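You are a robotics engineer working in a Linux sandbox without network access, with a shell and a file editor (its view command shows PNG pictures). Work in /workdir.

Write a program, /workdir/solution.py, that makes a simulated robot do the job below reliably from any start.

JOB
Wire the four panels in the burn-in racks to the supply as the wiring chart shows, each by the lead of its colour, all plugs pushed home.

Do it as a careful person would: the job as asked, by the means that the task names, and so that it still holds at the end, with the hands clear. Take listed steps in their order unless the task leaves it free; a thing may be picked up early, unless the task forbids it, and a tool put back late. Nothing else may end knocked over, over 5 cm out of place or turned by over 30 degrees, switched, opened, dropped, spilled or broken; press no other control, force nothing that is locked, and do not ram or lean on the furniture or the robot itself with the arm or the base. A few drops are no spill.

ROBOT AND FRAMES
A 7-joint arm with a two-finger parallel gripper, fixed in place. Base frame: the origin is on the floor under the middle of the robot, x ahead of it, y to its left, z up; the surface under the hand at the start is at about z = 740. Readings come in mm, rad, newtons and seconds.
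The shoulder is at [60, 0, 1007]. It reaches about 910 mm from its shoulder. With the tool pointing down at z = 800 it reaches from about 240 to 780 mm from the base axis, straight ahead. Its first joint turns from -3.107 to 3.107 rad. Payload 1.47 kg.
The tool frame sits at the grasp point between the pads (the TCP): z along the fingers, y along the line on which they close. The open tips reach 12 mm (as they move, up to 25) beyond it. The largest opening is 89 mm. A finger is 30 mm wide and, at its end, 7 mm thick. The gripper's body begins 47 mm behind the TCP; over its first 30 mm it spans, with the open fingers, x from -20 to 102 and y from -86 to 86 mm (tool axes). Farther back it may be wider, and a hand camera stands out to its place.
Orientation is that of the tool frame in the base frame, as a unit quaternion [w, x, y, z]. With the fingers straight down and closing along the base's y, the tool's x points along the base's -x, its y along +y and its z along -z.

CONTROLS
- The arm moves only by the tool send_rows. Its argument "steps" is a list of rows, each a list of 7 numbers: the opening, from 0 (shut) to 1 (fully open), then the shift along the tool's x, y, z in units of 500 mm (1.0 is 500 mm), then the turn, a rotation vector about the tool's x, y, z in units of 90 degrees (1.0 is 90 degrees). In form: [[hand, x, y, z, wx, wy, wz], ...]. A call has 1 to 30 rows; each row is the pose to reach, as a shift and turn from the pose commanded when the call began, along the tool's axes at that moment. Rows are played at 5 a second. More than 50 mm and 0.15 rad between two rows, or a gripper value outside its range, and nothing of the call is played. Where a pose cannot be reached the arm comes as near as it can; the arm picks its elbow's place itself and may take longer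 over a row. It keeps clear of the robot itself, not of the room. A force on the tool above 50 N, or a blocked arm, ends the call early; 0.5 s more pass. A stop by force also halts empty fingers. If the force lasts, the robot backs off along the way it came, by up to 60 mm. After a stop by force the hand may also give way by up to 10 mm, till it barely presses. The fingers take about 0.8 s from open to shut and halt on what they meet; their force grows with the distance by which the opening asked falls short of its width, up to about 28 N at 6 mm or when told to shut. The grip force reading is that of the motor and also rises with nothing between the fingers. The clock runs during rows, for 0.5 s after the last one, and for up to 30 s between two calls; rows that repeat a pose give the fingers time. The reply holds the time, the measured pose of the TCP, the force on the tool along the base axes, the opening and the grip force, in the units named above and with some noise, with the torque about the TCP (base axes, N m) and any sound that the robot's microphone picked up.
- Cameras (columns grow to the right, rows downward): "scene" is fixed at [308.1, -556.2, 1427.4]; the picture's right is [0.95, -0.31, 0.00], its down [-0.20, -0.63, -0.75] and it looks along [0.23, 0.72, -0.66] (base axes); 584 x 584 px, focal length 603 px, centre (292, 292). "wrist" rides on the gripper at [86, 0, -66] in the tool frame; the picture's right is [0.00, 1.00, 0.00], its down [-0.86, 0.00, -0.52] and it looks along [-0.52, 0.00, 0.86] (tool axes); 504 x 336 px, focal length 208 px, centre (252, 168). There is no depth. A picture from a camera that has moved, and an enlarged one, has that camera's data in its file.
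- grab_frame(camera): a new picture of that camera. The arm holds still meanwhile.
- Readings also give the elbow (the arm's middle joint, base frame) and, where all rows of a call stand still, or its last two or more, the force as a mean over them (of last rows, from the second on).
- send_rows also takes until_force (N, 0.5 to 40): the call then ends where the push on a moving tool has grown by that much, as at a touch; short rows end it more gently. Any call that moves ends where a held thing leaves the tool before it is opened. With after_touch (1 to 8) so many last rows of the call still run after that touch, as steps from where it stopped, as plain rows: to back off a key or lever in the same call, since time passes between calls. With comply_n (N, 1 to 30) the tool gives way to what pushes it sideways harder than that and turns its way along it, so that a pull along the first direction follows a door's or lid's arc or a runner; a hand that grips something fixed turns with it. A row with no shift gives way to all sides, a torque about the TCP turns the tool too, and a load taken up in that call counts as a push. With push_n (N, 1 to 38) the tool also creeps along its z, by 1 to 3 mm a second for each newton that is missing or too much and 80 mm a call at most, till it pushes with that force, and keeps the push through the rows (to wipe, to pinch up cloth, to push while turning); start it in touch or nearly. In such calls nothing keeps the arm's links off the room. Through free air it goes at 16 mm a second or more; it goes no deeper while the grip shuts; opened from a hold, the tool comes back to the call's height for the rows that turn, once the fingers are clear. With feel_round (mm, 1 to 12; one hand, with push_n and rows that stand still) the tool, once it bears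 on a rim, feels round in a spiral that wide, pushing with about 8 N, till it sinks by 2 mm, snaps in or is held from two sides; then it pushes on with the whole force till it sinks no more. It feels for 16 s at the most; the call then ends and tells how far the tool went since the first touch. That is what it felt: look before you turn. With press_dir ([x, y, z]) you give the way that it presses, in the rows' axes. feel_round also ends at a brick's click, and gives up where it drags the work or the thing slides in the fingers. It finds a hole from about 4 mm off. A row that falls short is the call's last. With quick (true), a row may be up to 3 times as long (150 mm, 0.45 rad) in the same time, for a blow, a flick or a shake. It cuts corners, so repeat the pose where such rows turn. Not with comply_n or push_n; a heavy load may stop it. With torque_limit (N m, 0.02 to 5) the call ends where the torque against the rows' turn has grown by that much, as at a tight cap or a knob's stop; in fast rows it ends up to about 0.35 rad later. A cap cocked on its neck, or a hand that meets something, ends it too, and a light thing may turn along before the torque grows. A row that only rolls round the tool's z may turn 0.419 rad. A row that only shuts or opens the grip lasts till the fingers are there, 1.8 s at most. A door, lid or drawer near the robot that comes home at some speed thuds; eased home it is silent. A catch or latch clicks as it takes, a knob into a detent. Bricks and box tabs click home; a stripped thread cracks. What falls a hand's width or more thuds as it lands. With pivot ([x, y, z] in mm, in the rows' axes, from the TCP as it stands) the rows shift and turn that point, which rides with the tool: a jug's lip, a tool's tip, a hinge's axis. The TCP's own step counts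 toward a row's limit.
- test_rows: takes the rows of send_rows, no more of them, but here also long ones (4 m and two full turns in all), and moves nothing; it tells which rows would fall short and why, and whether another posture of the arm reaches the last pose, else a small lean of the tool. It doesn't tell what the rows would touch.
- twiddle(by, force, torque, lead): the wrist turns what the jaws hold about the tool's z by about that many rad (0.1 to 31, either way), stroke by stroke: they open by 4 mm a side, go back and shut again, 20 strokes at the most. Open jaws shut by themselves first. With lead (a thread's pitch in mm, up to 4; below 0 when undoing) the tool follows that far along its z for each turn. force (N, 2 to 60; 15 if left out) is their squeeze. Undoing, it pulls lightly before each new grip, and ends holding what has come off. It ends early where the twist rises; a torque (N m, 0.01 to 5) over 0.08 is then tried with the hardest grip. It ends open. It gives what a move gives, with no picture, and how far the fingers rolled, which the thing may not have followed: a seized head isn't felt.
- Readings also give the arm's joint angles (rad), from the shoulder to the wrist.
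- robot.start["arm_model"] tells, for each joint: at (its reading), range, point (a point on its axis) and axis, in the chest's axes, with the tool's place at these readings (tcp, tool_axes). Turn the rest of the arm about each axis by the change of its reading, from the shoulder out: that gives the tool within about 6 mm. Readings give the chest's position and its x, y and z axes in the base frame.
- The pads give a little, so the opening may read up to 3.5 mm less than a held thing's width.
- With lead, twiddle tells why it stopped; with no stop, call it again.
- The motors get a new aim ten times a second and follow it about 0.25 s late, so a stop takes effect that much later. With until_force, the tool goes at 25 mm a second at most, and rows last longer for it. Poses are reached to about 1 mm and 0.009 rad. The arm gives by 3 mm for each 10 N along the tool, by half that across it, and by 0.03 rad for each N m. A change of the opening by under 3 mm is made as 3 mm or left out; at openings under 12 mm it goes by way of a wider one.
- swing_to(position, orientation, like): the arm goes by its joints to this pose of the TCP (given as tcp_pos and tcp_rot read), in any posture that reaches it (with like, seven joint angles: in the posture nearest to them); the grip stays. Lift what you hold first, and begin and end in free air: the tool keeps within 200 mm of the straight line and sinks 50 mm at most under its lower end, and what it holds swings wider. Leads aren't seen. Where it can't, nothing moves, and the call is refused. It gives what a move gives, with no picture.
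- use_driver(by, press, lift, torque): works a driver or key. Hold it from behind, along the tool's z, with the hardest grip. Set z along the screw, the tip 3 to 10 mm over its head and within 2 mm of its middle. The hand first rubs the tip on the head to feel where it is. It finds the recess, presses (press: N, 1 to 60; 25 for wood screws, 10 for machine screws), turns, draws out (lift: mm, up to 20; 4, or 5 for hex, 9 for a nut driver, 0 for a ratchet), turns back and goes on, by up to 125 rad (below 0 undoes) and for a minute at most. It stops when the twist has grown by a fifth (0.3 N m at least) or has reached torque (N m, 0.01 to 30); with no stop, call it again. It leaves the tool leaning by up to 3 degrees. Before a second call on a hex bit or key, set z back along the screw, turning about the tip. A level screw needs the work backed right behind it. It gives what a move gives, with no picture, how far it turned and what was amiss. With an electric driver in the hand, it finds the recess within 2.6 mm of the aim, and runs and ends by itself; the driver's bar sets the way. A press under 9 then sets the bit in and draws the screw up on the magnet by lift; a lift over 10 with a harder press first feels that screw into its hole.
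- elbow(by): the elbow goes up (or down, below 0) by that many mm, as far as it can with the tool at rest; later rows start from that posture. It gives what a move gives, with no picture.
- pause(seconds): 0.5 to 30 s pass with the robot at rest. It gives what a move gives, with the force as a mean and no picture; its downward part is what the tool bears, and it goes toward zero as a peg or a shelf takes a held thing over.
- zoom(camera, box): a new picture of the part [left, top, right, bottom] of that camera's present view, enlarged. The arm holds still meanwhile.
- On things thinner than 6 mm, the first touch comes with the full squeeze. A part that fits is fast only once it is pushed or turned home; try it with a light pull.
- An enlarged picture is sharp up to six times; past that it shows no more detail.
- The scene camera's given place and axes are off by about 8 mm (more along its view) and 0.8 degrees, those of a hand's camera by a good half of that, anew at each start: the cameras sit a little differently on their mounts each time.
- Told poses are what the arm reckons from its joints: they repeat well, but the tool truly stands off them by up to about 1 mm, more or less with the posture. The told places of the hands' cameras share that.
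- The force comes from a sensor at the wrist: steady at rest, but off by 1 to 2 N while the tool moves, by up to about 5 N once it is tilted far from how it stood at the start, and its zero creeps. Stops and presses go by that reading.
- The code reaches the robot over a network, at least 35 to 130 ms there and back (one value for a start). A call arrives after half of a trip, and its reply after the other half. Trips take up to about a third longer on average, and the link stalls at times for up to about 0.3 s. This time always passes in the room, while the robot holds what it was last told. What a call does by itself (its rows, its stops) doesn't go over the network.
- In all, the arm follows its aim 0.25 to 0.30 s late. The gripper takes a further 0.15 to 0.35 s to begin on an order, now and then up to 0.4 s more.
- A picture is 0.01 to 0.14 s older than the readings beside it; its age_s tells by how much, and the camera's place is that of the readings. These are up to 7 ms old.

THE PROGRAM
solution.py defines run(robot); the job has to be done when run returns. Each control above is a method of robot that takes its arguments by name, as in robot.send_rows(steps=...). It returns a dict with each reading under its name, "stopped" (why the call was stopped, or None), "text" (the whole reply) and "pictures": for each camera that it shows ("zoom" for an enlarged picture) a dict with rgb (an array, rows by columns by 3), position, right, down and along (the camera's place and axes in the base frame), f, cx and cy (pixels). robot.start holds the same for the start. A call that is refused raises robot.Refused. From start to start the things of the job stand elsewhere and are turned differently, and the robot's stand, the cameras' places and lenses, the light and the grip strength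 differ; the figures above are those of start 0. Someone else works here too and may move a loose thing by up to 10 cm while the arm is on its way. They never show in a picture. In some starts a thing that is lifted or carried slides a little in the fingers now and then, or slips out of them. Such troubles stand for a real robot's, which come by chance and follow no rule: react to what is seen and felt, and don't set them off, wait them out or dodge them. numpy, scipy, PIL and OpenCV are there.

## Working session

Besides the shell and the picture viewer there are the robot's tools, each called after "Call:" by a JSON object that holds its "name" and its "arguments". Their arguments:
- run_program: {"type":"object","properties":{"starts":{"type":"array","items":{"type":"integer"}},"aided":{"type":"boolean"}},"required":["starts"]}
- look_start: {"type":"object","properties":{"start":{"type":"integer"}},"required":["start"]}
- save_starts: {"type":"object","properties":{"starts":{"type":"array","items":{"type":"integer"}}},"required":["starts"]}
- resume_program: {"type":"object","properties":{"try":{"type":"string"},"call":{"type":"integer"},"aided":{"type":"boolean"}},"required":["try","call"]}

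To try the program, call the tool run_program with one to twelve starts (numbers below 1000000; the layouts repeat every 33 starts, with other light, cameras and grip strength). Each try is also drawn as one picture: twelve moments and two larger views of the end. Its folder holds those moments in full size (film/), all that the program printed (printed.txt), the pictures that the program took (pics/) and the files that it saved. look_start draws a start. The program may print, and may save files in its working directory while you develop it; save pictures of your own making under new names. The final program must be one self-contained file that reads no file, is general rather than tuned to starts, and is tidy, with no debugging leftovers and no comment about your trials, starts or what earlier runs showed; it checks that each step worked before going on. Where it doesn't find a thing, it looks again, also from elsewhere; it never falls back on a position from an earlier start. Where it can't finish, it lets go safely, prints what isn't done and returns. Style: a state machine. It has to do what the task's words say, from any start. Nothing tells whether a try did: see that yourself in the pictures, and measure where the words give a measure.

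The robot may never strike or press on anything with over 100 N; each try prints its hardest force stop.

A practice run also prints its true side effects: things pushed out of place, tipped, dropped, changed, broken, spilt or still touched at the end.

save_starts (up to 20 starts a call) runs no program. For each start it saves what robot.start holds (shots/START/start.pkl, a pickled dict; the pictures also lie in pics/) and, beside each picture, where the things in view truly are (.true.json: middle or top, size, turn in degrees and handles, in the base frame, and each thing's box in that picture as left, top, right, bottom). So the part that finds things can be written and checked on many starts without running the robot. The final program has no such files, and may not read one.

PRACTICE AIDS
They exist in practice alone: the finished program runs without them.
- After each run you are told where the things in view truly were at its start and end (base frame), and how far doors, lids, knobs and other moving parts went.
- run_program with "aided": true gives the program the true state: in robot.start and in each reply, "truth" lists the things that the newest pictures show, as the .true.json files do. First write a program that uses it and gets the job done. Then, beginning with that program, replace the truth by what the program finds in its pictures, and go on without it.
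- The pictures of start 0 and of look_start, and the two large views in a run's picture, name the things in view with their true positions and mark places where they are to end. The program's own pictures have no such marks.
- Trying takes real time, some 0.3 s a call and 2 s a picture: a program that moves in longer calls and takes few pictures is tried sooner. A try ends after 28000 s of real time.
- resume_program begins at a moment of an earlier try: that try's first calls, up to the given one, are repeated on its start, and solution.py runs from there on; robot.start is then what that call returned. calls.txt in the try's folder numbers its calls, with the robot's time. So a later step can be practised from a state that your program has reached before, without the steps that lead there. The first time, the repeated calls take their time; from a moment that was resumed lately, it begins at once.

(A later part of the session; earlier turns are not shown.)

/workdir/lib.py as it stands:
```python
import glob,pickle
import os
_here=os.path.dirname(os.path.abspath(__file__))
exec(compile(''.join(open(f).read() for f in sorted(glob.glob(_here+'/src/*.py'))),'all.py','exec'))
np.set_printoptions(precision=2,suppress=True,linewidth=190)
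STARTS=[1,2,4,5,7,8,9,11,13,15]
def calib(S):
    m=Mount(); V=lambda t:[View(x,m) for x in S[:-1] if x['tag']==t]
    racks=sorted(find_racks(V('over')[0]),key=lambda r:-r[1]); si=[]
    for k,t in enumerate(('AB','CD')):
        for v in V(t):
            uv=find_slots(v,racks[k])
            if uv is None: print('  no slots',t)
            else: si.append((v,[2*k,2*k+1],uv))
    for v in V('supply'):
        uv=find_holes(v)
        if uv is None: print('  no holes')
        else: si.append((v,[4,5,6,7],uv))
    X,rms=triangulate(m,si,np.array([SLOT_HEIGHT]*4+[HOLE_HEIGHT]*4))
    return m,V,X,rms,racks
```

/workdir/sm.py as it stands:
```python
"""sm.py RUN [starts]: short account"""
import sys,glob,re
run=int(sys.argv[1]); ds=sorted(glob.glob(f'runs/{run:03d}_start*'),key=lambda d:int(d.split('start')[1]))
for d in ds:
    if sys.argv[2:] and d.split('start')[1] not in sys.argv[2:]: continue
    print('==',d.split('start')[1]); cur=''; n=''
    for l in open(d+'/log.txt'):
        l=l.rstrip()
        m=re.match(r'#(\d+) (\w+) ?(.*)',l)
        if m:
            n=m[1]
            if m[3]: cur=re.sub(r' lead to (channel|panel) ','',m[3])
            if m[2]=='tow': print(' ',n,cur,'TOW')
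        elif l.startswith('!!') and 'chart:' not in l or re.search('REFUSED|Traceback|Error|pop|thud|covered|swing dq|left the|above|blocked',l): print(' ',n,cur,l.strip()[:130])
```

Call:
{"name": "run_program", "arguments": {"starts": [0,1,2,4,5,7], "aided": true}}

```text
start 0: the program ran to its end; ended at 2145 s after 1421 calls; force stops 0; side effects: none; picture: runs/019_start0/film.png
truly, at the start (base frame, mm): red test lead middle [572.0, 33.0, 742.0]; flat red plug middle [533.0, -225.0, 746.0], turned -122.0 degrees; round red plug middle [609.0, 292.0, 746.0], turned -7.0 degrees; yellow test lead middle [483.0, 270.0, 742.0]; flat yellow plug middle [524.0, 527.0, 746.0], turned -150.0 degrees; round yellow plug middle [442.0, 11.0, 746.0], turned -7.0 degrees; blue test lead middle [481.0, 99.0, 742.0]; flat blue plug middle [430.0, -157.0, 746.0], turned -135.0 degrees; round blue plug middle [532.0, 356.0, 746.0], turned -10.0 degrees; white test lead middle [595.0, 208.0, 743.0]; flat white plug middle [567.0, 464.0, 746.0], turned 15.0 degrees; round white plug middle [677.0, -38.0, 746.0], turned -160.0 degrees
truly, at the end (base frame, mm): red test lead middle [604.0, -43.0, 789.0]; flat red plug middle [685.0, -125.0, 789.0], turned -90.0 degrees; round red plug middle [639.0, 59.0, 780.0], turned -89.0 degrees; yellow test lead middle [576.0, -15.0, 755.0]; flat yellow plug middle [633.0, 24.0, 749.0], turned 21.0 degrees; round yellow plug middle [642.0, 106.0, 779.0], turned 132.0 degrees; blue test lead middle [603.0, -16.0, 776.0]; flat blue plug middle [684.0, -206.0, 790.0], turned 90.0 degrees; round blue plug middle [642.0, 154.0, 780.0], turned -93.0 degrees; white test lead middle [514.0, 155.0, 759.0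]; flat white plug middle [492.0, 300.0, 746.0], turned -83.0 degrees; round white plug middle [642.0, 200.0, 780.0], turned -88.0 degrees; wiring chart middle [882.0, 126.0, 908.0], turned -87.0 degrees
done 6 fails [0, 0, 0, 0, 14, 14, 1, 14] calls 1415 clock 2144.4 cpu 80

start 1: the program ran to its end; ended at 1192 s after 868 calls; force stops 0; side effects: none; picture: runs/019_start1/film.png
truly, at the start (base frame, mm): red test lead middle [425.0, 108.0, 742.0]; flat red plug middle [464.0, -150.0, 746.0], turned -97.0 degrees; round red plug middle [386.0, 368.0, 746.0], turned 10.0 degrees; yellow test lead middle [495.0, 115.0, 742.0]; flat yellow plug middle [495.0, 376.0, 746.0], turned -136.0 degrees; round yellow plug middle [495.0, -147.0, 746.0], turned 1.0 degrees; blue test lead middle [558.0, -59.0, 742.0]; flat blue plug middle [498.0, -312.0, 746.0], turned -102.0 degrees; round blue plug middle [623.0, 195.0, 746.0], turned -12.0 degrees; white test lead middle [557.0, 95.0, 743.0]; flat white plug middle [567.0, 356.0, 746.0], turned -131.0 degrees; round white plug middle [554.0, -167.0, 746.0], turned -22.0 degrees
truly, at the end (base frame, mm): red test lead middle [577.0, -127.0, 776.0]; flat red plug middle [685.0, -176.0, 790.0], turned 90.0 degrees; round red plug middle [642.0, 8.0, 780.0], turned -83.0 degrees; yellow test lead middle [609.0, 260.0, 781.0]; flat yellow plug middle [686.0, 435.0, 789.0], turned 91.0 degrees; round yellow plug middle [642.0, 56.0, 780.0], turned 98.0 degrees; blue test lead middle [621.0, -115.0, 774.0]; flat blue plug middle [685.0, -257.0, 789.0], turned 90.0 degrees; round blue plug middle [598.0, 46.0, 746.0], turned -29.0 degrees; white test lead middle [604.0, 235.0, 775.0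]; flat white plug middle [685.0, 353.0, 790.0], turned 89.0 degrees; round white plug middle [642.0, 152.0, 780.0], turned 104.0 degrees
done 6 fails [0, 0, 0, 14, 8, 29, 0, 2] calls 841 clock 1192.1 cpu 47

start 2: the program ran to its end; ended at 952 s after 654 calls; force stops 0; side effects: none; picture: runs/019_start2/film.png
truly, at the start (base frame, mm): red test lead middle [439.0, 38.0, 742.0]; flat red plug middle [447.0, -223.0, 746.0], turned -104.0 degrees; round red plug middle [430.0, 300.0, 746.0], turned 4.0 degrees; yellow test lead middle [474.0, 180.0, 742.0]; flat yellow plug middle [462.0, 439.0, 746.0], turned -102.0 degrees; round yellow plug middle [497.0, -79.0, 746.0], turned 5.0 degrees; blue test lead middle [538.0, 97.0, 743.0]; flat blue plug middle [518.0, -155.0, 746.0], turned -82.0 degrees; round blue plug middle [542.0, 344.0, 746.0], turned 12.0 degrees; white test lead middle [554.0, 182.0, 742.0]; flat white plug middle [550.0, 443.0, 746.0], turned -103.0 degrees; round white plug middle [559.0, -80.0, 746.0], turned 3.0 degrees; terminal block middle [513.0, -568.0, 764.0], turned -90.0 degrees
truly, at the end (base frame, mm): red test lead middle [565.0, -95.0, 791.0]; flat red plug middle [686.0, -175.0, 789.0], turned -89.0 degrees; round red plug middle [642.0, 8.0, 780.0], turned -88.0 degrees; yellow test lead middle [468.0, 33.0, 749.0]; flat yellow plug middle [498.0, 14.0, 752.0], turned -129.0 degrees; round yellow plug middle [642.0, 56.0, 780.0], turned 103.0 degrees; blue test lead middle [640.0, -56.0, 780.0]; flat blue plug middle [689.0, -256.0, 791.0], turned -90.0 degrees; round blue plug middle [642.0, 104.0, 781.0], turned -107.0 degrees; white test lead middle [646.0, 173.0, 760.0]; flat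 white plug middle [720.0, 371.0, 774.0], turned 21.0 degrees; round white plug middle [642.0, 152.0, 780.0], turned 94.0 degrees
done 6 fails [0, 0, 0, 0, 14, 29, 0, 0] calls 645 clock 951.6 cpu 39

start 4: the program ran to its end; ended at 1315 s after 897 calls; force stops 0; side effects: none; picture: runs/019_start4/film.png
truly, at the start (base frame, mm): red test lead middle [494.0, -10.0, 743.0]; flat red plug middle [543.0, -266.0, 746.0], turned 102.0 degrees; round red plug middle [454.0, 247.0, 746.0], turned 0.0 degrees; yellow test lead middle [479.0, 66.0, 742.0]; flat yellow plug middle [494.0, 326.0, 746.0], turned -115.0 degrees; round yellow plug middle [471.0, -195.0, 746.0], turned -1.0 degrees; blue test lead middle [520.0, 163.0, 744.0]; flat blue plug middle [550.0, -95.0, 747.0], turned 12.0 degrees; round blue plug middle [517.0, 425.0, 746.0], turned -179.0 degrees; white test lead middle [575.0, 216.0, 742.0]; flat white plug middle [565.0, 476.0, 746.0], turned -116.0 degrees; round white plug middle [585.0, -46.0, 746.0], turned 4.0 degrees
truly, at the end (base frame, mm): red test lead middle [572.0, -23.0, 780.0]; flat red plug middle [686.0, -124.0, 789.0], turned 89.0 degrees; round red plug middle [642.0, 58.0, 780.0], turned -84.0 degrees; yellow test lead middle [431.0, 85.0, 754.0]; round yellow plug middle [642.0, 106.0, 780.0], turned 99.0 degrees; blue test lead middle [578.0, -28.0, 772.0]; flat blue plug middle [676.0, -207.0, 791.0], turned 91.0 degrees; round blue plug middle [642.0, 153.0, 780.0], turned 93.0 degrees; white test lead middle [546.0, 227.0, 754.0]; round white plug middle [642.0, 201.0, 780.0], turned 93.0 degrees; wiring chart middle [896.0, 131.0, 908.0], turned -90.0 degrees
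done 6 fails [0, 0, 0, 0, 14, 14, 0, 1] calls 893 clock 1314.9 cpu 48

start 5: the program ran to its end; ended at 1283 s after 873 calls; force stops 0; side effects: none; picture: runs/019_start5/film.png
truly, at the start (base frame, mm): red test lead middle [560.0, 0.0, 742.0]; flat red plug middle [601.0, -254.0, 746.0], turned -89.0 degrees; round red plug middle [496.0, 252.0, 746.0], turned 11.0 degrees; yellow test lead middle [506.0, 132.0, 742.0]; flat yellow plug middle [467.0, 389.0, 746.0], turned -116.0 degrees; round yellow plug middle [551.0, -125.0, 746.0], turned 6.0 degrees; blue test lead middle [583.0, 19.0, 744.0]; flat blue plug middle [485.0, -215.0, 746.0], turned 151.0 degrees; round blue plug middle [625.0, 266.0, 746.0], turned 6.0 degrees; white test lead middle [584.0, 189.0, 742.0]; flat white plug middle [558.0, 448.0, 746.0], turned -96.0 degrees; round white plug middle [611.0, -71.0, 746.0], turned 8.0 degrees; terminal block middle [563.0, -518.0, 764.0], turned -90.0 degrees; striped relay middle [615.0, -516.0, 764.0], turned -90.0 degrees; heat sink middle [667.0, -520.0, 775.0], turned -90.0 degrees; pink kitting pad middle [615.0, -568.0, 749.0], turned -90.0 degrees
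truly, at the end (base frame, mm): red test lead middle [636.0, -13.0, 775.0]; flat red plug middle [735.0, -125.0, 789.0], turned 89.0 degrees; round red plug middle [692.0, 58.0, 780.0], turned -90.0 degrees; yellow test lead middle [490.0, 77.0, 753.0]; flat yellow plug middle [514.0, 54.0, 748.0], turned -29.0 degrees; round yellow plug middle [692.0, 106.0, 780.0], turned 99.0 degrees; blue test lead middle [660.0, -23.0, 781.0]; flat blue plug middle [735.0, -206.0, 789.0], turned 89.0 degrees; round blue plug middle [692.0, 154.0, 780.0], turned 90.0 degrees; white test lead middle [508.0, 117.0, 754.0]; flat white plug middle [388.0, 188.0, 746.0], turned 111.0 degrees; round white plug middle [692.0, 202.0, 780.0], turned 98.0 degrees; wiring chart middle [931.0, 125.0, 908.0], turned -88.0 degrees; heat sink middle [667.0, -520.0, 775.0], turned -90.0 degrees
done 6 fails [0, 0, 0, 0, 14, 14, 0, 0] calls 867 clock 1282.5 cpu 57

start 7: the program ran to its end; ended at 1659 s after 1326 calls; force stops 1, the hardest at 50 N; side effects: none; picture: runs/019_start7/film.png
truly, at the start (base frame, mm): red test lead middle [477.0, 47.0, 743.0]; flat red plug middle [466.0, -212.0, 746.0], turned -120.0 degrees; round red plug middle [460.0, 307.0, 746.0], turned -11.0 degrees; yellow test lead middle [468.0, 235.0, 742.0]; flat yellow plug middle [525.0, 487.0, 746.0], turned -117.0 degrees; round yellow plug middle [410.0, -17.0, 746.0], turned -9.0 degrees; blue test lead middle [560.0, 36.0, 742.0]; flat blue plug middle [534.0, -223.0, 746.0], turned -100.0 degrees; round blue plug middle [587.0, 297.0, 746.0], turned -4.0 degrees; white test lead middle [539.0, 156.0, 743.0]; flat white plug middle [525.0, 416.0, 746.0], turned -115.0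 degrees; round white plug middle [554.0, -106.0, 747.0], turned -29.0 degrees; wiring chart middle [888.0, 133.0, 908.0], turned -90.0 degrees
truly, at the end (base frame, mm): red test lead middle [589.0, -11.0, 781.0]; flat red plug middle [684.0, -125.0, 790.0], turned -91.0 degrees; round red plug middle [642.0, 58.0, 780.0], turned -92.0 degrees; yellow test lead middle [461.0, 196.0, 761.0]; round yellow plug middle [642.0, 106.0, 779.0], turned 111.0 degrees; blue test lead middle [604.0, -29.0, 775.0]; flat blue plug middle [686.0, -206.0, 789.0], turned 88.0 degrees; white test lead middle [618.0, 234.0, 785.0]; flat white plug middle [685.0, 403.0, 789.0], turned 89.0 degrees; round white plug middle [642.0, 202.0, 780.0], turned 95.0 degrees; wiring chart middle [888.0, 133.0, 908.0], turned -90.0 degrees
done 6 fails [0, 0, 0, 0, 14, 14, 0, 0] calls 1314 clock 1658.9 cpu 71
```

```bash
cd /workdir; python sm.py 19 | awk '{k=$0; sub(/^ *[0-9]+ /,"",k); if(/^==/){delete c} if(c[k]++<2) print}' | cut -c1-130
```

```text
== 0
  166 yellowA !! carry: there is no free way
  186 blueD !! carry: there is no free way
  209 yellowA !! carry: there is no free way
  238 yellowA TOW
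  327 yellowA TOW
  374 yellowA !! insert: the hand does not get to its goal
  410 yellowA !! insert: the hand does not get to its goal
  440 yellowA #441 REFUSED swing_to it found no way there; nothing moved {'position': [515.1040123515563, 381.06258561279645, 826.
  440 yellowA #442 REFUSED swing_to it found no way there; nothing moved {'position': [594.5610722661502, 454.3076214557064, 846.9
  452 yellowA #455 REFUSED swing_to it found no way there; nothing moved {'position': [433.2944135833596, 279.133389816523, 832.5]
  493 yellowA !! locate: what lies there does not look like a plug
  499 yellowA !! search: there is no free way
  548 whiteB !! insert: the hand does not get to its goal
  580 whiteB !! carry: there is no free way
  602 whiteB !! carry: there is no free way
  612 whiteB TOW
  643 whiteB !! grasp: the fingers closed to 18.0 mm
  657 whiteB !! grasp: the fingers closed to 17.2 mm
  671 whiteB !! grasp: the fingers closed to 15.2 mm
  685 whiteB TOW
  730 whiteB !! insert: the hand does not get to its goal
  936 redC !! insert: the hand does not get to its goal
  970 redC !! insert: the plug did not snap in; it stayed 4.0 mm short
  1007 redC !! insert: the hand does not get to its goal
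  1027 redC TOW
  1059 redC TOW
  1059 redC #1059 REFUSED swing_to it found no way there; nothing moved {'position': [464.27548696506597, -13.000788105788644, 104
  1236 redC !! grasp: the plug has moved
  1247 redC !! grasp: the fingers closed to 15.2 mm
  1255 redC !! locate: what lies there does not look like a plug
  1260 redC #1288 REFUSED swing_to it found no way there; nothing moved {'position': [232.67029312889804, -199.92154860898484, 121
  1260 redC #1289 REFUSED swing_to it found no way there; nothing moved {'position': [232.67029312889804, -199.92154860898484, 104
  1260 redC !! search: the plug for the red lead to panel C is not seen on the bench
  1415 redC !! not done: yellow lead to panel A
  1415 redC !! not done: white lead to panel B
== 1
  0  #6 swing dq [ 1.2  1.2 -1.8 -0.  -0.8 -0.1  1.7] [ 0.3  0.1  0.   2.6  0.4 -1.  -0.2]
  124 blue2 TOW
  153 blue2 !! grasp: the fingers closed to 2.8 mm
  167 blue2 !! grasp: the fingers closed to 2.8 mm
  179 blue2 #206 REFUSED swing_to it found no way there; nothing moved {'position': [258.5314762803854, -72.26876379136961, 1151.8
  179 blue2 #207 REFUSED swing_to it found no way there; nothing moved {'position': [232.67029312889804, -250.42601918863687, 1166
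  179 blue2 #208 REFUSED swing_to it found no way there; nothing moved {'position': [232.67029312889804, -250.42601918863687, 1041
  179 blue2 !! search: the plug for the blue lead to channel 2 is not seen on the bench
  223 blue2 TOW
  271 blue2 #301 REFUSED swing_to it found no way there; nothing moved {'position': [258.193831983937, -60.74471218396742, 1176.71
  271 blue2 #302 REFUSED swing_to it found no way there; nothing moved {'position': [232.67029312889804, -238.42601918863687, 1191
  271 blue2 #303 REFUSED swing_to it found no way there; nothing moved {'position': [232.67029312889804, -238.42601918863687, 1041
  271 blue2 !! search: there is no free way
  306 blue2 !! search: there is no free way
  306 yellowA !! locate: there is no free way
  369 yellowA !! insert: the hand does not get to its goal
  398 redC !! carry: the plug is not seen in the fingers
  430 yellowA #431 REFUSED swing_to it found no way there; nothing moved {'position': [560.285214087045, 426.31204330480375, 837.2
  430 yellowA #432 REFUSED swing_to it found no way there; nothing moved {'position': [621.6732349625972, 441.6112177708232, 847.6
  430 yellowA #433 REFUSED swing_to it found no way there; nothing moved {'position': [685.8321527806542, 414.1438944610381, 858.7
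  430 yellowA !! carry: the hand does not get to its goal
  436 yellowA #436 REFUSED swing_to it found no way there; nothing moved {'position': [564.3189361584659, 372.5907980390841, 816.8
  448 yellowA TOW
  486 yellowA #487 REFUSED swing_to it found no way there; nothing moved {'position': [530.6845062398694, 364.3934980808684, 825.9
  486 yellowA #488 REFUSED swing_to it found no way there; nothing moved {'position': [605.3183264644008, 413.52452788888166, 841.
  486 yellowA #489 REFUSED swing_to it found no way there; nothing moved {'position': [685.8328627909275, 413.94429359148853, 858.
  486 yellowA !! carry: the hand does not get to its goal
  492 yellowA #492 REFUSED swing_to it found no way there; nothing moved {'position': [544.3135096189758, 298.6222477752022, 810.4
  514 yellowA #515 REFUSED swing_to it found no way there; nothing moved {'position': [536.4970832415283, 378.38272216893364, 828.
  514 yellowA #516 REFUSED swing_to it found no way there; nothing moved {'position': [609.7824401217906, 426.55152572010934, 846.
  514 yellowA #517 REFUSED swing_to it found no way there; nothing moved {'position': [685.8328638997419, 413.9439818772207, 858.6
  520 yellowA #520 REFUSED swing_to it found no way there; nothing moved {'position': [530.2328458053419, 314.71201279421103, 802.
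  545 yellowA #547 REFUSED swing_to it found no way there; nothing moved {'position': [618.067239158373, 440.4289827693842, 854.07
  545 yellowA #548 REFUSED swing_to it found no way there; nothing moved {'position': [685.8317967771519, 414.2439755602631, 858.8
  551 yellowA #551 REFUSED swing_to it found no way there; nothing moved {'position': [521.2549748000569, 335.8300454464091, 801.3
  565 yellowA TOW
  637 whiteB !! insert: the hand does not get to its goal
  671 redC #672 REFUSED swing_to it found no way there; nothing moved {'position': [635.6333976667371, -22.99459098976675, 889.701
  671 redC #673 REFUSED swing_to it found no way there; nothing moved {'position': [685.2313900058133, -157.3746428658479, 936.313
  671 redC !! carry: the hand does not get to its goal
  703 whiteB !! insert: the hand does not get to its goal
  764 redC #766 REFUSED swing_to it found no way there; nothing moved {'position': [494.0993680940033, -34.82150095290883, 964.025
  780 redC !! inspect: the white lead to panel B has come out
  809 whiteB #837 REFUSED swing_to it found no way there; nothing moved {'position': [258.1124915262412, -49.02598558363115, 1176.
  809 whiteB #838 REFUSED swing_to it found no way there; nothing moved {'position': [232.67029312889804, -226.42601918863687, 119
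  809 whiteB #839 REFUSED swing_to it found no way there; nothing moved {'position': [232.67029312889804, -226.42601918863687, 104
  809 whiteB !! search: there is no free way
  841 whiteB !! search: there is no free way
  841 whiteB !! inspect: there is no free way
  841 whiteB !! inspect: there is no free way
== 2
  0  #5 swing dq [-0.4  0.   0.5 -0.   0.  -0.  -0.1] [ 0.3  0.1  0.   2.6  0.4 -1.  -0.2]
  162 yellowA !! carry: there is no free way
  185 blueD #186 REFUSED swing_to it found no way there; nothing moved {'position': [586.8765892552038, -203.74765206024185, 832.2
  185 blueD #187 REFUSED swing_to it found no way there; nothing moved {'position': [667.1126014634731, -257.3356219427109, 858.37
  185 blueD #188 REFUSED swing_to it found no way there; nothing moved {'position': [667.1126014634731, -257.3356219427109, 833.37
  217 yellowA !! carry: there is no free way
  291 yellowA TOW
  338 yellowA !! insert: the hand does not get to its goal
  352 yellowA #353 REFUSED swing_to it found no way there; nothing moved {'position': [422.11005467168707, 239.76243770013744, 896
  376 yellowA !! insert: the hand does not get to its goal
  394 yellowA !! grasp: the fingers closed to 18.2 mm
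  410 yellowA TOW
  451 yellowA !! insert: the plug did not snap in; it stayed 3.3 mm short
  472 yellowA !! grasp: the fingers closed to 18.2 mm
  561 yellowA !! grasp: the fingers closed to 18.6 mm
  579 whiteB !! grasp: the plug has moved
  604 whiteB #605 REFUSED swing_to it found no way there; nothing moved {'position': [689.7709496045609, 381.5625336805774, 837.60
  604 whiteB #606 REFUSED swing_to it found no way there; nothing moved {'position': [667.2628691961901, 352.0807894570112, 833.45
  604 whiteB !! carry: the hand does not get to its goal
  609 whiteB !! recover: there is no free way
  609 whiteB !! recover: the hand does not get to its goal
  613 whiteB !! locate: there is no free way
  613 whiteB #641 REFUSED swing_to it found no way there; nothing moved {'position': [258.2170098004123, -49.298884280153054, 1176
  613 whiteB #642 REFUSED swing_to it found no way there; nothing moved {'position': [232.67029312889804, -227.13721316282545, 119
  613 whiteB #643 REFUSED swing_to it found no way there; nothing moved {'position': [232.67029312889804, -227.13721316282545, 104
  613 whiteB !! search: there is no free way
  645 whiteB !! search: there is no free way
  645 whiteB !! inspect: there is no free way
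  645 whiteB !! inspect: there is no free way
== 4
  170 yellowA !! insert: the hand does not get to its goal
  243 yellowA !! insert: the hand does not get to its goal
  276 redC !! insert: the hand does not get to its goal
  300 yellowA !! grasp: the fingers closed to 18.5 mm
  316 yellowA TOW
  344 yellowA !! grasp: the fingers closed to 17.8 mm
  362 yellowA !! grasp: the fingers closed to 17.8 mm
  391 yellowA #392 REFUSED swing_to it found no way there; nothing moved {'position': [496.7907612954309, 379.3297296894589, 830.4
  391 yellowA #393 REFUSED swing_to it found no way there; nothing moved {'position': [589.7881636024399, 446.12503456116417, 847.
  391 yellowA #394 REFUSED swing_to it found no way there; nothing moved {'position': [686.0003709536269, 463.8416839507765, 857.6
  391 yellowA !! carry: the hand does not get to its goal
  397 yellowA #397 REFUSED swing_to it found no way there; nothing moved {'position': [497.34202021117574, 327.720265225943, 806.0
  410 yellowA TOW
  438 yellowA !! grasp: the fingers closed to 18.9 mm
  451 yellowA !! grasp: the fingers closed to 18.9 mm
  508 yellowA !! grasp: the fingers closed to 17.5 mm
  572 whiteB !! insert: the hand does not get to its goal
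  605 whiteB !! insert: the plug did not snap in; it stayed -4.9 mm short
  627 whiteB !! grasp: something is under the fingers
  640 whiteB TOW
  669 whiteB !! grasp: the fingers closed to 17.8 mm
  684 whiteB !! grasp: the fingers closed to 17.1 mm
  699 whiteB !! grasp: the fingers closed to 17.5 mm
  714 whiteB TOW
  743 whiteB !! grasp: the fingers closed to 19.2 mm
  760 whiteB !! grasp: the fingers closed to 19.2 mm
  822 whiteB !! grasp: the plug has moved
  833 whiteB !! grasp: the fingers closed to 18.9 mm
  893 redC !! not done: yellow lead to panel A
  893 redC !! not done: white lead to panel B
== 5
  158 yellowA !! insert: the hand does not get to its goal
  226 yellowA !! insert: the hand does not get to its goal
  290 yellowA !! grasp: the fingers closed to 19.2 mm
  303 yellowA TOW
  332 yellowA !! grasp: the fingers closed to 19.2 mm
  374 yellowA TOW
  415 yellowA !! grasp: the fingers closed to 18.9 mm
  557 whiteB !! insert: the hand does not get to its goal
  593 whiteB !! insert: the hand does not get to its goal
  619 whiteB !! carry: there is no free way
  628 whiteB TOW
  657 whiteB !! grasp: the fingers closed to 18.9 mm
  670 whiteB !! grasp: the fingers closed to 18.9 mm
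  696 whiteB TOW
  810 whiteB #811 REFUSED swing_to it found no way there; nothing moved {'position': [497.16377384416785, 143.8037733569405, 854.2
  810 whiteB #812 REFUSED swing_to it found no way there; nothing moved {'position': [565.3018959272623, 221.55192494155227, 840.7
  810 whiteB !! carry: the hand does not get to its goal
  815 whiteB #816 REFUSED swing_to it found no way there; nothing moved {'position': [381.1160094273261, 180.30838042760476, 808.6
  841 whiteB #842 REFUSED swing_to it found no way there; nothing moved {'position': [494.2470621502977, 144.68160686387196, 853.3
  841 whiteB #843 REFUSED swing_to it found no way there; nothing moved {'position': [563.4037617178631, 222.72691034986698, 841.2
  841 whiteB !! carry: the hand does not get to its goal
  846 whiteB #847 REFUSED swing_to it found no way there; nothing moved {'position': [381.3871987534586, 180.9643731376262, 808.60
  867 whiteB !! not done: yellow lead to panel A
  867 whiteB !! not done: white lead to panel B
== 7
  0  #6 swing dq [-0.4  0.   0.5 -0.   0.  -0.  -0.1] [ 0.5  0.2  0.   2.5  0.6 -1.  -0.2]
  162 yellowA !! carry: there is no free way
  225 yellowA !! carry: there is no free way
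  289 yellowA TOW
  373 yellowA !! insert: the hand does not get to its goal
  392 yellowA TOW
  416 yellowA !! locate: what lies there does not look like a plug
  422 yellowA #451 REFUSED swing_to it found no way there; nothing moved {'position': [232.67029312889804, -201.11256123434455, 12
  422 yellowA #452 REFUSED swing_to it found no way there; nothing moved {'position': [232.67029312889804, -201.11256123434455, 10
  422 yellowA !! search: the plug for the yellow lead to panel A is not seen on the bench
  519 yellowA !! insert: the hand does not get to its goal
  577 yellowA !! carry: the pose is out of reach
  586 yellowA !! grasp: the fingers closed to 19.2 mm
  622 whiteB !! inspect: the white lead to panel B has come out
  647 whiteB #676 REFUSED swing_to it found no way there; nothing moved {'position': [232.67029312889804, -201.11256123434455, 121
  647 whiteB #677 REFUSED swing_to it found no way there; nothing moved {'position': [232.67029312889804, -201.11256123434455, 104
  647 whiteB !! search: the plug for the white lead to panel B is not seen on the bench
  692 whiteB TOW
  692 whiteB !! tow: the free piece of the lead is not found again
  710 whiteB !! search: there is no free way
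  734 whiteB !! search: the plug for the white lead to panel B is not seen on the bench
  771 whiteB TOW
  771 whiteB !! tow: the free piece of the lead is not found again
  789 whiteB #818 REFUSED swing_to it found no way there; nothing moved {'position': [232.67029312889804, -201.11256123434455, 121
  789 whiteB #819 REFUSED swing_to it found no way there; nothing moved {'position': [232.67029312889804, -201.11256123434455, 104
  852 whiteB !! search: there is no free way
  931 whiteB #959 REFUSED swing_to it found no way there; nothing moved {'position': [232.67029312889804, -201.11256123434455, 121
  931 whiteB #960 REFUSED swing_to it found no way there; nothing moved {'position': [232.67029312889804, -201.11256123434455, 104
  1072 whiteB #1100 REFUSED swing_to it found no way there; nothing moved {'position': [232.67029312889804, -201.11256123434455, 1
  1072 whiteB #1101 REFUSED swing_to it found no way there; nothing moved {'position': [232.67029312889804, -201.11256123434455, 1
  1213 whiteB #1241 REFUSED swing_to it found no way there; nothing moved {'position': [232.67029312889804, -201.11256123434455, 1
  1213 whiteB #1242 REFUSED swing_to it found no way there; nothing moved {'position': [232.67029312889804, -201.11256123434455, 1
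  1314 whiteB !! not done: yellow lead to panel A
  1314 whiteB !! not done: white lead to panel B
```

```bash
cd /workdir; for s in 0 1 2 4 5 7; do echo == $s; grep -E '^#.*locate|touch|feel|out ' runs/019_start$s/log.txt | awk '/locate/{c=$3 $7; next} /touch/{t=$0; sub(/ *touch/,"",t); next} /feel/{sub(/ *feel/,""); print c, t, "->", $0; next} {print}' | sed 's/  */ /g' | cut -c1-170 | grep -v 'out .*channel' | head -16; done
```

```text
== 0
yellow3 [-10.2 -0.1 -0.4] [ 0. 0.1 -0.1] -> 0 [-0.3 -0.1 -0.6] [-0.2 1.4 -0.1] ['snap'] [-20.8 -2.4 8.9]
white1 [-8.8 -0.2 -0.3] [-0.2 -0. 0.1] -> 0 [ 0. -0. -0.1] [-0.5 1. 0.1] ['snap'] [-21.2 -4.4 8. ]
red4 [-10.3 -0.2 -0.5] [ 0. 0. -0.2] -> 0 [-1. -0.3 -0.7] [-0.2 1.3 -0.2] ['snap'] [-20.2 -1.3 8.7]
blue2 [-10.2 -0.1 -0. ] [0. 0.2 0.2] -> 0 [-0.5 -0.2 -0.3] [-0.2 1.2 0.2] ['snap'] [-19.8 -3.9 8.8]
yellowA [-5.9 0.5 -0.1] [-0.1 0. 0.3] -> 0 [-5.5 0.7 0.1] [-0.4 0.9 0.5] [] [-20.4 -12.8 11.3]
yellowA [-6.4 0. -1.6] [-0.2 0.3 -0.1] -> 0 [-5.4 0.2 -1.4] [-0.7 1. 0.3] [] [-19.7 -11.5 7. ]
yellowA [-5.4 0.5 -0.6] [-0. 0.1 -0. ] -> 0 [-5.4 0.8 -0.8] [-0.4 1.2 0.3] [] [-20.5 -11.2 9.9]
whiteB [-7.6 0. 0.2] [0. 0.3 0.1] -> 0 [-6.2 0.5 0.2] [-0.4 1. 0.4] [] [-19.6 -11.3 8.6]
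whiteB [-8.2 0.4 0.1] [-0. 0.2 -0. ] -> 0 [-7.1 1.8 -0.8] [-0.3 1.3 0.7] [] [-20.7 -9.1 8. ]
whiteB [-7. 0.5 -0.1] [-0.1 -0.1 0.2] -> 0 [-6.7 1.9 -0.9] [-0.4 1. 0.7] [] [-20.1 -8.8 7.8]
whiteB [-7.2 -0.1 0.3] [ 0.1 -0.1 0. ] -> 0 [-6.4 1.8 -1. ] [-0.2 0.8 0.6] [] [-19.6 -7.8 8. ]
blueD [-8.3 0.5 0. ] [-0.2 -0.1 -0.1] -> 0 [-6.6 0.1 0.2] [ 0.4 0.7 -0.4] [] [-19.6 11.9 6.2]
blueD [-8.3 0.8 0.3] [-0.4 -0.2 0.2] -> 4 [-0.4 1.3 0.4] [-0.7 0.9 -1. ] ['snap'] [ 0.8 -0.5 1.3]
redC [-8.4 0.2 -0.2] [ 0.1 -0.2 -0.3] -> 0 [-6.9 -1.3 -0.1] [ 0.3 0.5 -0.7] [] [-20. 10.1 1.9]
redC [-7. -0.3 0.2] [0.1 0. 0. ] -> 0 [-6.5 -0.5 0.4] [ 0.5 0.5 -0.1] [] [-19.5 11.7 3.5]
redC [-7.4 0.5 0.3] [-0.1 -0. -0. ] -> 4 [-4.3 1.6 0.7] [-1.2 0.9 -2.2] [] [-0.4 0.3 1.7]
== 1
yellow3 [-10.3 0.4 0.1] [-0.3 -0.3 -0.2] -> 0 [-0.4 0.3 0.2] [ 0.1 1.2 -0. ] ['snap'] [-20. -0.5 8.5]
white1 [-10.1 0.2 0.9] [-0.1 0.1 -0. ] -> 0 [ 0.2 0.1 -0.1] [-0.3 1.1 -0.2] ['snap'] [-19.9 -2.6 9.3]
red4 [-11. 0.2 0.1] [-0.3 -0.1 0.1] -> 0 [-1.2 0.4 -0. ] [0.1 1. 0.1] ['snap'] [-19.4 -0.3 7.9]
blueD [-7.4 -0.3 0.1] [ 0.1 0.1 -0.3] -> 0 [-6. -1.6 -0.1] [ 0.4 0.8 -0.5] [] [-20.8 8.3 4.4]
blueD [-6.2 -0.4 0.2] [0. 0. 0.2] -> 4 [0.5 0.5 0.4] [ 0.2 0.8 -0.1] ['snap'] [-0.6 0.6 -0.5]
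yellowA [-6.6 -0.4 -0.4] [-0.2 0. 0.1] -> 0 [-4.7 0.1 -0. ] [-0.6 1. 0.4] [] [-20.5 -12. 6.6]
 #434 ['out of reach, approached as far as the arm can: row 1 (row 1: the arm is stretched; short by 11.0 mm and 0.105 rad)'] [0.347, 1.37, 1.216, 0.473, 2.231, -0.962, -
 #435 ['out of reach, approached as far as the arm can: row 1 (row 1: the arm is stretched; short by 11.0 mm and 0.105 rad)'] [0.353, 1.379, 1.232, 0.457, 2.222, -0.97, -
 #436 ['out of reach, approached as far as the arm can: row 1 (row 1: the arm is stretched; short by 11.0 mm and 0.105 rad)'] [0.354, 1.377, 1.229, 0.454, 2.22, -0.97, -1
 #490 ['out of reach, approached as far as the arm can: row 1 (row 1: the arm is stretched; short by 4.0 mm and 0.035 rad)'] [0.267, 1.328, 1.148, 0.586, 2.316, -0.984, -
 #491 ['out of reach, approached as far as the arm can: row 1 (row 1: the arm is stretched; short by 13.0 mm and 0.087 rad)'] [0.312, 1.356, 1.143, 0.485, 2.332, -1.021, 
 #492 ['out of reach, approached as far as the arm can: row 1 (row 1: the arm is stretched; short by 13.0 mm and 0.087 rad)'] [0.325, 1.365, 1.162, 0.454, 2.32, -1.037, -
 #518 ['out of reach, approached as far as the arm can: row 1 (row 1: the arm is stretched; short by 4.0 mm and 0.035 rad)'] [0.318, 1.361, 1.178, 0.482, 2.307, -0.993, -
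 #519 ['out of reach, approached as far as the arm can: row 1 (row 1: the arm is stretched; short by 13.0 mm and 0.105 rad)'] [0.318, 1.361, 1.178, 0.483, 2.306, -0.993, 
 #520 ['out of reach, approached as far as the arm can: row 1 (row 1: the arm is stretched; short by 13.0 mm and 0.105 rad)'] [0.318, 1.361, 1.178, 0.483, 2.307, -0.993, 
 #549 ['out of reach, approached as far as the arm can: row 1 (row 1: the arm is stretched; short by 6.0 mm and 0.052 rad)'] [0.344, 1.37, 1.211, 0.445, 2.265, -0.969, -1
== 2
yellow3 [-10.4 0.5 0.2] [-0. 0. 0.2] -> 0 [-0.7 0.3 0.5] [-0.1 1.4 0.2] ['snap'] [-19.6 -0.8 8.6]
white1 [-9.7 0.3 -0.3] [ 0.1 -0.1 -0.1] -> 0 [-0.6 0.4 -0.7] [-0.1 1.1 -0.1] ['snap'] [-19.6 -2. 8.3]
red4 [-10.9 0.3 0.1] [-0.1 -0. 0. ] -> 0 [-1.4 0.5 0.2] [-0.1 1.2 0. ] ['snap'] [-19.6 -0.2 9.1]
blue2 [-11.1 0.4 0.6] [ 0. -0.2 -0.1] -> 0 [-1.7 0.5 0.2] [-0.1 1. -0.1] ['snap'] [-18.9 -1.9 8.1]
blueD [-4.6 -0. -0.5] [0. 0.4 0.1] -> 0 [-4.4 0.3 -0.5] [0.1 1.2 0.2] [] [-19.2 -4.2 8.4]
blueD [-4.6 0.5 -0.6] [0. 0.4 0.1] -> 4 [ 0.7 -0.3 1.7] [-0.2 1.2 0.2] ['snap'] [-2.4 -2.2 -1.2]
redC [-5.4 0.2 0.1] [-0.1 0.1 -0.2] -> 0 [-4.6 0.2 0.3] [-0.3 0.7 0.4] [] [-20.2 -9.1 -2.9]
redC [-5. 0.5 0.4] [-0.2 -0.2 0.1] -> 4 [ 1.6 -0.9 0. ] [-0.3 0.5 0.3] ['snap'] [-2.3 0. -1.2]
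yellowA [-6.3 0.3 -0.7] [-0.1 -0. -0. ] -> 0 [-6.1 0.4 -0.5] [-0.5 0.9 0.2] [] [-20. -10.4 4. ]
yellowA [-5.2 0.2 -0.6] [-0.1 0. -0. ] -> 0 [-5.1 0.5 -0.7] [-0.5 0.9 0.3] [] [-19.9 -8.9 4.8]
yellowA [-4.7 -1. -0.8] [-0.1 -0. -0. ] -> 0 [-4. -0.8 -0.5] [ 0.1 0.8 -0.2] [] [-19.5 3.3 6.7]
yellowA [-4.6 -0.9 -0.5] [-0.1 -0. -0. ] -> 4 [-3.2 -1. 0.2] [ 0.3 -0.2 0. ] [] [-2.4 -2.2 -0.4]
 #608 ['out of reach, approached as far as the arm can: row 1 (row 1: the arm is stretched; short by 4.0 mm and 0.017 rad)'] [0.876, 1.517, -1.791, 0.543, -1.616, -1.152,
 #611 ['out of reach, approached as far as the arm can: row 1 (row 1: the arm is stretched; short by 10.0 mm and 0.0 rad)'] [0.826, 1.513, -1.822, 0.44, -1.607, -1.162, 0
 #612 ['out of reach, approached as far as the arm can: row 4 (row 4: the arm is stretched; short by 8.0 mm and 0.0 rad)'] [0.85, 1.489, -1.855, 0.49, -1.581, -1.197, 0.3
 #613 ['out of reach, approached as far as the arm can: row 1 (row 1: the arm is stretched; short by 5.0 mm and 0.0 rad)'] [0.869, 1.489, -1.85, 0.536, -1.58, -1.201, 0.3
== 4
yellow3 [-11. -0.4 0.4] [-0.1 0.1 -0.2] -> 0 [-1. -0.7 0. ] [-0.2 1.1 -0.2] ['snap'] [-17.6 -2.2 8.4]
white1 [-11.1 -0.6 0.7] [ 0.2 -0.1 -0.2] -> 0 [-1.5 -0.6 0.8] [-0.1 1.1 -0.2] ['snap'] [-20.8 -5. 7.9]
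red4 [-10. -0.6 0.1] [-0.2 -0.3 0.1] -> 0 [-0.2 -0.5 -0.1] [-0.3 1.1 0. ] ['snap'] [-20.3 -2. 9.9]
blue2 [-10.6 -0.7 -0. ] [-0.2 0.2 0. ] -> 0 [-1. -0.7 0.2] [-0.3 0.9 -0.1] ['snap'] [-18.5 -3. 9.1]
yellowA [-7.5 0.4 0.4] [0.1 0.2 0.1] -> 0 [-6.9 0.7 0.2] [-0.3 1.2 0.4] [] [-19.6 -10.4 8.3]
blueD [-7.8 -0.4 -0.2] [-0.1 0.2 0.1] -> 0 [-6.8 -0.8 -0.1] [ 0.4 1.1 -0.2] [] [-20.3 9.4 3.4]
blueD [-7.2 0.5 1.4] [ 0.2 -0.6 0.2] -> 4 [-0.4 0.6 -0. ] [1. 0.1 0.1] ['snap'] [-0.1 0. 0.7]
yellowA [-6.7 -0.4 -0.7] [-0. 0.1 -0.3] -> 0 [-6. 0. -0.4] [-0.7 1.2 0.1] [] [-19.9 -10.3 7.3]
redC [-7.4 0.3 -1.4] [-0. -0. 0.1] -> 0 [-6.3 -0.3 -1. ] [ 0.4 0.7 -0.2] [] [-19.3 10.2 -0.2]
 #395 ['out of reach, approached as far as the arm can: row 1 (row 1: the arm is stretched; short by 4.0 mm and 0.017 rad)'] [0.264, 1.34, 1.157, 0.609, 2.426, -0.902, -1
 #396 ['out of reach, approached as far as the arm can: row 1 (row 1: the arm is stretched; short by 19.0 mm and 0.105 rad)'] [0.297, 1.368, 1.178, 0.529, 2.421, -0.939, 
 #397 ['out of reach, approached as far as the arm can: row 1 (row 1: the arm is stretched; short by 20.0 mm and 0.122 rad)'] [0.297, 1.368, 1.18, 0.525, 2.421, -0.941, -
yellowA [-7.8 0.3 -0.6] [ 0.2 0.2 -0.1] -> 0 [-6.8 0.4 -0.3] [ 0.6 1.3 -0.2] [] [-19.7 10.2 8.9]
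whiteB [-7.3 0.7 0.4] [-0. 0.2 0.2] -> 0 [-6.3 2.2 -0.2] [-0.4 1.5 0.9] [] [-19.6 -5.2 4.7]
whiteB [-5.4 0.3 -0.1] [-0.1 0. 0. ] -> 0 [-5.2 2.3 0.1] [-0.3 1.2 0.6] [] [-19.2 -6.9 6.1]
whiteB [-10.7 1.1 0.1] [-0.3 0.2 -0.2] -> 4 [ 5.2 5.3 -0.8] [-1.1 -0.4 -0. ] [] [-0.7 0.3 -0.5]
== 5
yellow3 [-8.7 0.1 -0.6] [-0.1 0.1 0.2] -> 0 [ 1.2 0.2 -0.9] [-0.2 1.4 0.2] ['snap'] [-20.3 -1.2 6.7]
white1 [-8.6 0.3 -0.3] [-0.1 -0. 0.2] -> 0 [ 1.1 0.3 -0.5] [-0.3 1.3 0.2] ['snap'] [-20.4 -2.3 7.5]
red4 [-9.4 0.1 -0.4] [-0.2 -0. 0.1] -> 0 [ 0.7 0.1 -0.8] [-0.3 1.1 0.1] ['snap'] [-19.8 -0.8 7.6]
blue2 [-9.2 0.2 -0.2] [-0. 0.1 0.2] -> 0 [ 0.7 0.2 -1. ] [-0.1 1.4 0.2] ['snap'] [-19.6 -1.6 7. ]
yellowA [-5.8 0.5 -0.5] [-0.1 0.5 0.2] -> 0 [-4.8 1.2 -0.5] [-0.5 1.3 0.3] [] [-19.5 -10.2 7.6]
blueD [-7.4 0. -0.4] [-0.2 0.1 0.1] -> 0 [-4.7 -1.2 0.5] [ 0.5 0.9 -0.2] [] [-19.4 9.7 4.6]
blueD [-5.4 -1.2 0.2] [ 0. -0.1 0.1] -> 4 [ 0.8 -0.6 0.6] [0.5 2.2 0.2] ['snap'] [-0.4 -2.2 0.2]
yellowA [-7.3 -0.2 -0.8] [-0.2 0. 0.1] -> 0 [-5. 0.8 -0.5] [-0.7 1.4 0.4] [] [-19.7 -10.3 6.6]
redC [-6.4 -0.2 -0. ] [-0.2 0.4 -0.2] -> 0 [-4.9 -0.2 -0.4] [-0.3 1.3 0.1] [] [-19.7 -0.7 7.9]
redC [-6.6 -0.2 -0. ] [-0.4 -0.1 -0.1] -> 4 [ 0.6 -0.2 -0.2] [0.1 0.6 0.1] ['snap'] [-0.3 0.1 -2.5]
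yellowA [-5.1 -0.3 -0.5] [ 0.3 -0.1 0. ] -> 0 [-4.3 -0.8 -0.9] [ 0.2 1. -0.2] [] [-19.6 10. 11.4]
yellowA [-6.3 -0.6 -0.7] [-0.1 0.4 -0.2] -> 0 [-4.5 -0.7 -1. ] [0.2 1.1 0. ] [] [-20.2 10.3 11.1]
whiteB [-6. 0.7 -0.5] [ 0. -0.1 0.1] -> 0 [-4.7 1. -0.6] [-0.3 0.9 0.5] [] [-19.9 -10.6 5.7]
whiteB [-6.3 0.5 0. ] [-0.2 -0.2 0.2] -> 0 [-6.2 2. -0.3] [-0.2 0.9 0.5] [] [-19.9 -8.1 3.4]
 #813 ['out of reach, approached as far as the arm can: row 3 (row 3: joint 7 at its end (1 is at the shoulder); short by 9.0 mm and 0.087 rad)'] [-1.937, -1.183, 1.592, 
 #814 ['out of reach, approached as far as the arm can: row 1 (row 1: joint 7 at its end (1 is at the shoulder); short by 10.0 mm and 0.105 rad)'] [-1.944, -1.285, 1.532,
== 7
yellow3 [-11.5 0.2 -0.3] [ 0.2 0. -0.1] -> 0 [-2.4 -0. -0.3] [ 0.1 1.1 -0.1] ['snap'] [-20.7 -2.1 8.3]
white1 [-8.9 -0.1 0.5] [-0.2 -0.1 0.1] -> 0 [ 0.8 0.1 -0.6] [-0.5 1. 0.1] ['snap'] [-19.6 -3.5 7.2]
red4 [-10.3 0.2 -0.3] [ 0. -0. -0.1] -> 0 [-0. 0. 0.1] [-0.1 1. 0. ] ['snap'] [-20.1 -1. 8.3]
blue2 [-10.4 0. 0.1] [ 0.1 -0.2 0. ] -> 0 [-0.8 0.1 0.1] [-0.2 1. 0. ] ['snap'] [-20.9 -3.6 8.6]
blueD [-6.5 -1. 0.2] [-0.2 0.3 -0.1] -> 0 [-5. -0.7 0.5] [ 0.2 0.8 -0.4] [] [-20.1 8.3 2.9]
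blueD [-7.6 0.5 0. ] [ 0.4 -0.2 -0.3] -> 4 [ 0.6 -0.3 0.3] [ 0.4 0.9 -0.6] ['snap'] [ 0.3 -0.5 0.1]
redC [-5.9 -0. -0.5] [0. 0.1 0. ] -> 0 [-4. -0.1 -0.7] [-0.2 1.2 0.2] [] [-19.2 -0.1 8.4]
redC [-6.6 -0.2 -1.3] [-0.2 0.3 0.2] -> 4 [ 0.3 -0.2 -0.3] [-0.1 1.1 0.4] ['snap'] [ 0.2 1.1 -0.8]
yellowA [-7.8 0.8 0.5] [ 0. -0.1 -0. ] -> 0 [-6.8 1. 0.9] [-0.2 0.8 0.2] [] [-20.1 -10.4 9.9]
yellowA [-7.2 0.8 -0.6] [-0. 0.1 0.1] -> 0 [-6.3 1. -0.4] [-0.4 1.1 0.5] [] [-19.5 -8.4 6.9]
!! carry: the pose is out of reach
whiteB [-6.8 0.3 -0.7] [-0.2 0. -0. ] -> 0 [-0.3 0. -1.3] [ 0. 0.8 -0.1] ['snap'] [-1. 1.3 0.4]
 out white lead to panel B None [686.0, 403.0, 789.0]
 out blue lead to panel D 0.8578551129218113 [686.0, -206.0, 789.0]
 out red lead to panel C -0.7850413756890473 [684.0, -125.0, 790.0]
 out blue lead to panel D 0.8788344357712958 [686.0, -206.0, 789.0]
```

```bash
cd /workdir; sed -n '166,176p' runs/019_start4/calls.txt | cut -c1-260; awk '/^#15[0-9]|^#16[0-9]|^#17[0-9]/{p=1} /^#18[0-9]/{p=0} p' runs/019_start4/log.txt | cut -c1-200 | head -30; grep -E 'REFUSED' runs/019_start4/log.txt | head -2 | cut -c1-330
```

```text
166 217.0 s swing_to
167 218.8 s swing_to
168 220.6 s swing_to
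169 222.6 s swing_to
170 222.6 s zoom
171 224.3 s send_rows
172 225.8 s send_rows
173 228.1 s send_rows
174 229.1 s send_rows
175 230.1 s send_rows
176 231.1 s send_rows
#151 locate yellow lead to panel A
      fit#157 flat 15.0 0.52 1.00 [-0.3 -0.2 -2.2] [-2.8  2.1 -0.5]
      fit#157 flat 12.0 0.43 1.00 [-0.2 -1.  -2.1] [14.5 -5.2 -2.4]
   at [494.7 334.4 746. ] yaw 98 ([495.0, 333.0, 746.0], -128.0) 15.0 tilt 45
#157 grasp 
      fit#161 flat 15.0 0.52 1.00 [0.4 0.  0. ] [ 0.  -0.  -0.1]
      fit#165 flat 15.0 0.45 1.00 [ 0.1 -0.5 -3. ] [ 0.   0.9 -0. ]
   width 15.0
#165 carry 
      fit#170 flat 15.0 0.47 1.00 [ 0.5  0.4 -2.2] [-0.   0.4  0.6]
#170 insert 
      touch [-7.5  0.4  0.4] [0.1 0.2 0.1]
      feel 0 [-6.9  0.7  0.2] [-0.3  1.2  0.4] [] [-19.6 -10.4   8.3]
!! insert: the hand does not get to its goal
#176 recover 
      #392 REFUSED swing_to it found no way there; nothing moved {'position': [496.7907612954309, 379.3297296894589, 830.425366791163], 'orientation': [-0.25279264830880954, 0.8983395000178391, -0.31755129059958975, 0.16805712572590445], 'like': [0.9568560831012283
      #393 REFUSED swing_to it found no way there; nothing moved {'position': [589.7881636024399, 446.12503456116417, 847.6974223786766], 'orientation': [-0.34642899616071127, 0.7814511172049969, -0.5124123079929809, -0.08218715626818132], 'like': [0.64032874925534
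```

```bash
cd /workdir; nproc; for s in 0 1 2 4 5 7; do echo $s $(stat -c %y runs/019_start$s/solution.py | cut -c12-19) $(stat -c %y runs/019_start$s/pics/$(ls runs/019_start$s/pics | head -1) | cut -c12-19) $(stat -c %y runs/019_start$s/log.txt | cut -c12-19) $(ls runs/019_start$s/pics/*.png | wc -l); done; stat -c %y src/h_job.py; du -sh runs; df -h . | tail -1
```

```text
2
0 00:28:05 00:00:00 01:22:59 288
1 00:28:04 00:00:00 00:58:54 182
2 00:27:34 00:00:00 00:50:12 131
4 00:27:34 00:00:00 00:59:59 176
5 00:27:34 00:00:00 01:02:15 178
7 00:27:34 00:00:00 01:03:37 347
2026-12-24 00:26:18.644796211 +0000
1.7G	runs
/dev/vda        252G  3.1G   79G   4% /
```

```bash
cd /workdir; awk '/^#2[6-9][0-9]|^#3[0-4][0-9]/{p=1} /^#35[0-9]/{p=0} p' runs/019_start5/log.txt | grep -v 'fit#.*round' | cut -c1-120 | tail -32; python ov.py 19 5 288 290 294 303r 308r 326 332 336
```

```text
      fit#290 flat 12.0 0.34 1.00 [-0.1 -0.  -2.5] [ 1.7  5.2 -0.1]
   at [479.8 414.9 746. ] yaw 28 ([479.0, 415.0, 749.0], 118.0) 15.0 tilt 35
#290 grasp 
      fit#294 flat 15.0 0.30 1.00 [-0.3  0.6 -0. ] [ 0.  -0.   0.1]
   width 19.2
!! grasp: the fingers closed to 19.2 mm
#296 recover 
#298 locate yellow lead to panel A
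      fit#303 flat 15.0 0.53 1.00 [-0.1  0.1  2.2] [-16.4   3.4   0.4]
      fit#303 flat 12.0 0.45 1.00 [-0.2  0.2 -3.6] [ 2.2  2.3 -0.1]
   at [480.3 414.7 748.2] yaw 28 ([480.0, 414.0, 749.0], 118.0) 15.0 tilt 35
#303 tow yellow lead to panel A
   pinch [444.6 372.7 742. ] yaw 92 len 56 (array([480. , 272.7, 768.8]), -2)
   pinched 3.2 [444.4 372.5 766.3] 27.6
#322 search yellow lead to panel A
#327 locate yellow lead to panel A
      fit#332 flat 15.0 0.49 1.00 [-0.5  0.2  1.4] [-13.9   3.2   0.5]
      fit#332 flat 12.0 0.43 1.00 [-0.4  0.3 -4.3] [5.7 2.1 0.2]
   at [477.1 330.9 747.4] yaw 24 ([476.0, 331.0, 749.0], 114.0) 15.0 tilt 35
#332 grasp 
      fit#337 flat 15.0 0.45 1.00 [-0.1  0.6  0. ] [-0.   0.  -0.1]
   width 19.2
!! grasp: the fingers closed to 19.2 mm
#339 recover 
#341 locate yellow lead to panel A
      fit#346 flat 15.0 0.50 1.00 [-0.2 -0.4  1.9] [-12.1   4.2  -0.2]
      fit#346 flat 12.0 0.45 1.00 [ 0.3  0.2 -3.3] [ 5.1 -0.6  1.7]
   at [476.6 331.2 747.9] yaw 24 ([476.0, 331.0, 749.0], 114.0) 15.0 tilt 35
#346 grasp 
      fit#351 flat 15.0 0.44 1.00 [0.  0.2 0. ] [ 0.  -0.   0.6]
   width 19.2
!! grasp: the fingers closed to 19.2 mm
```

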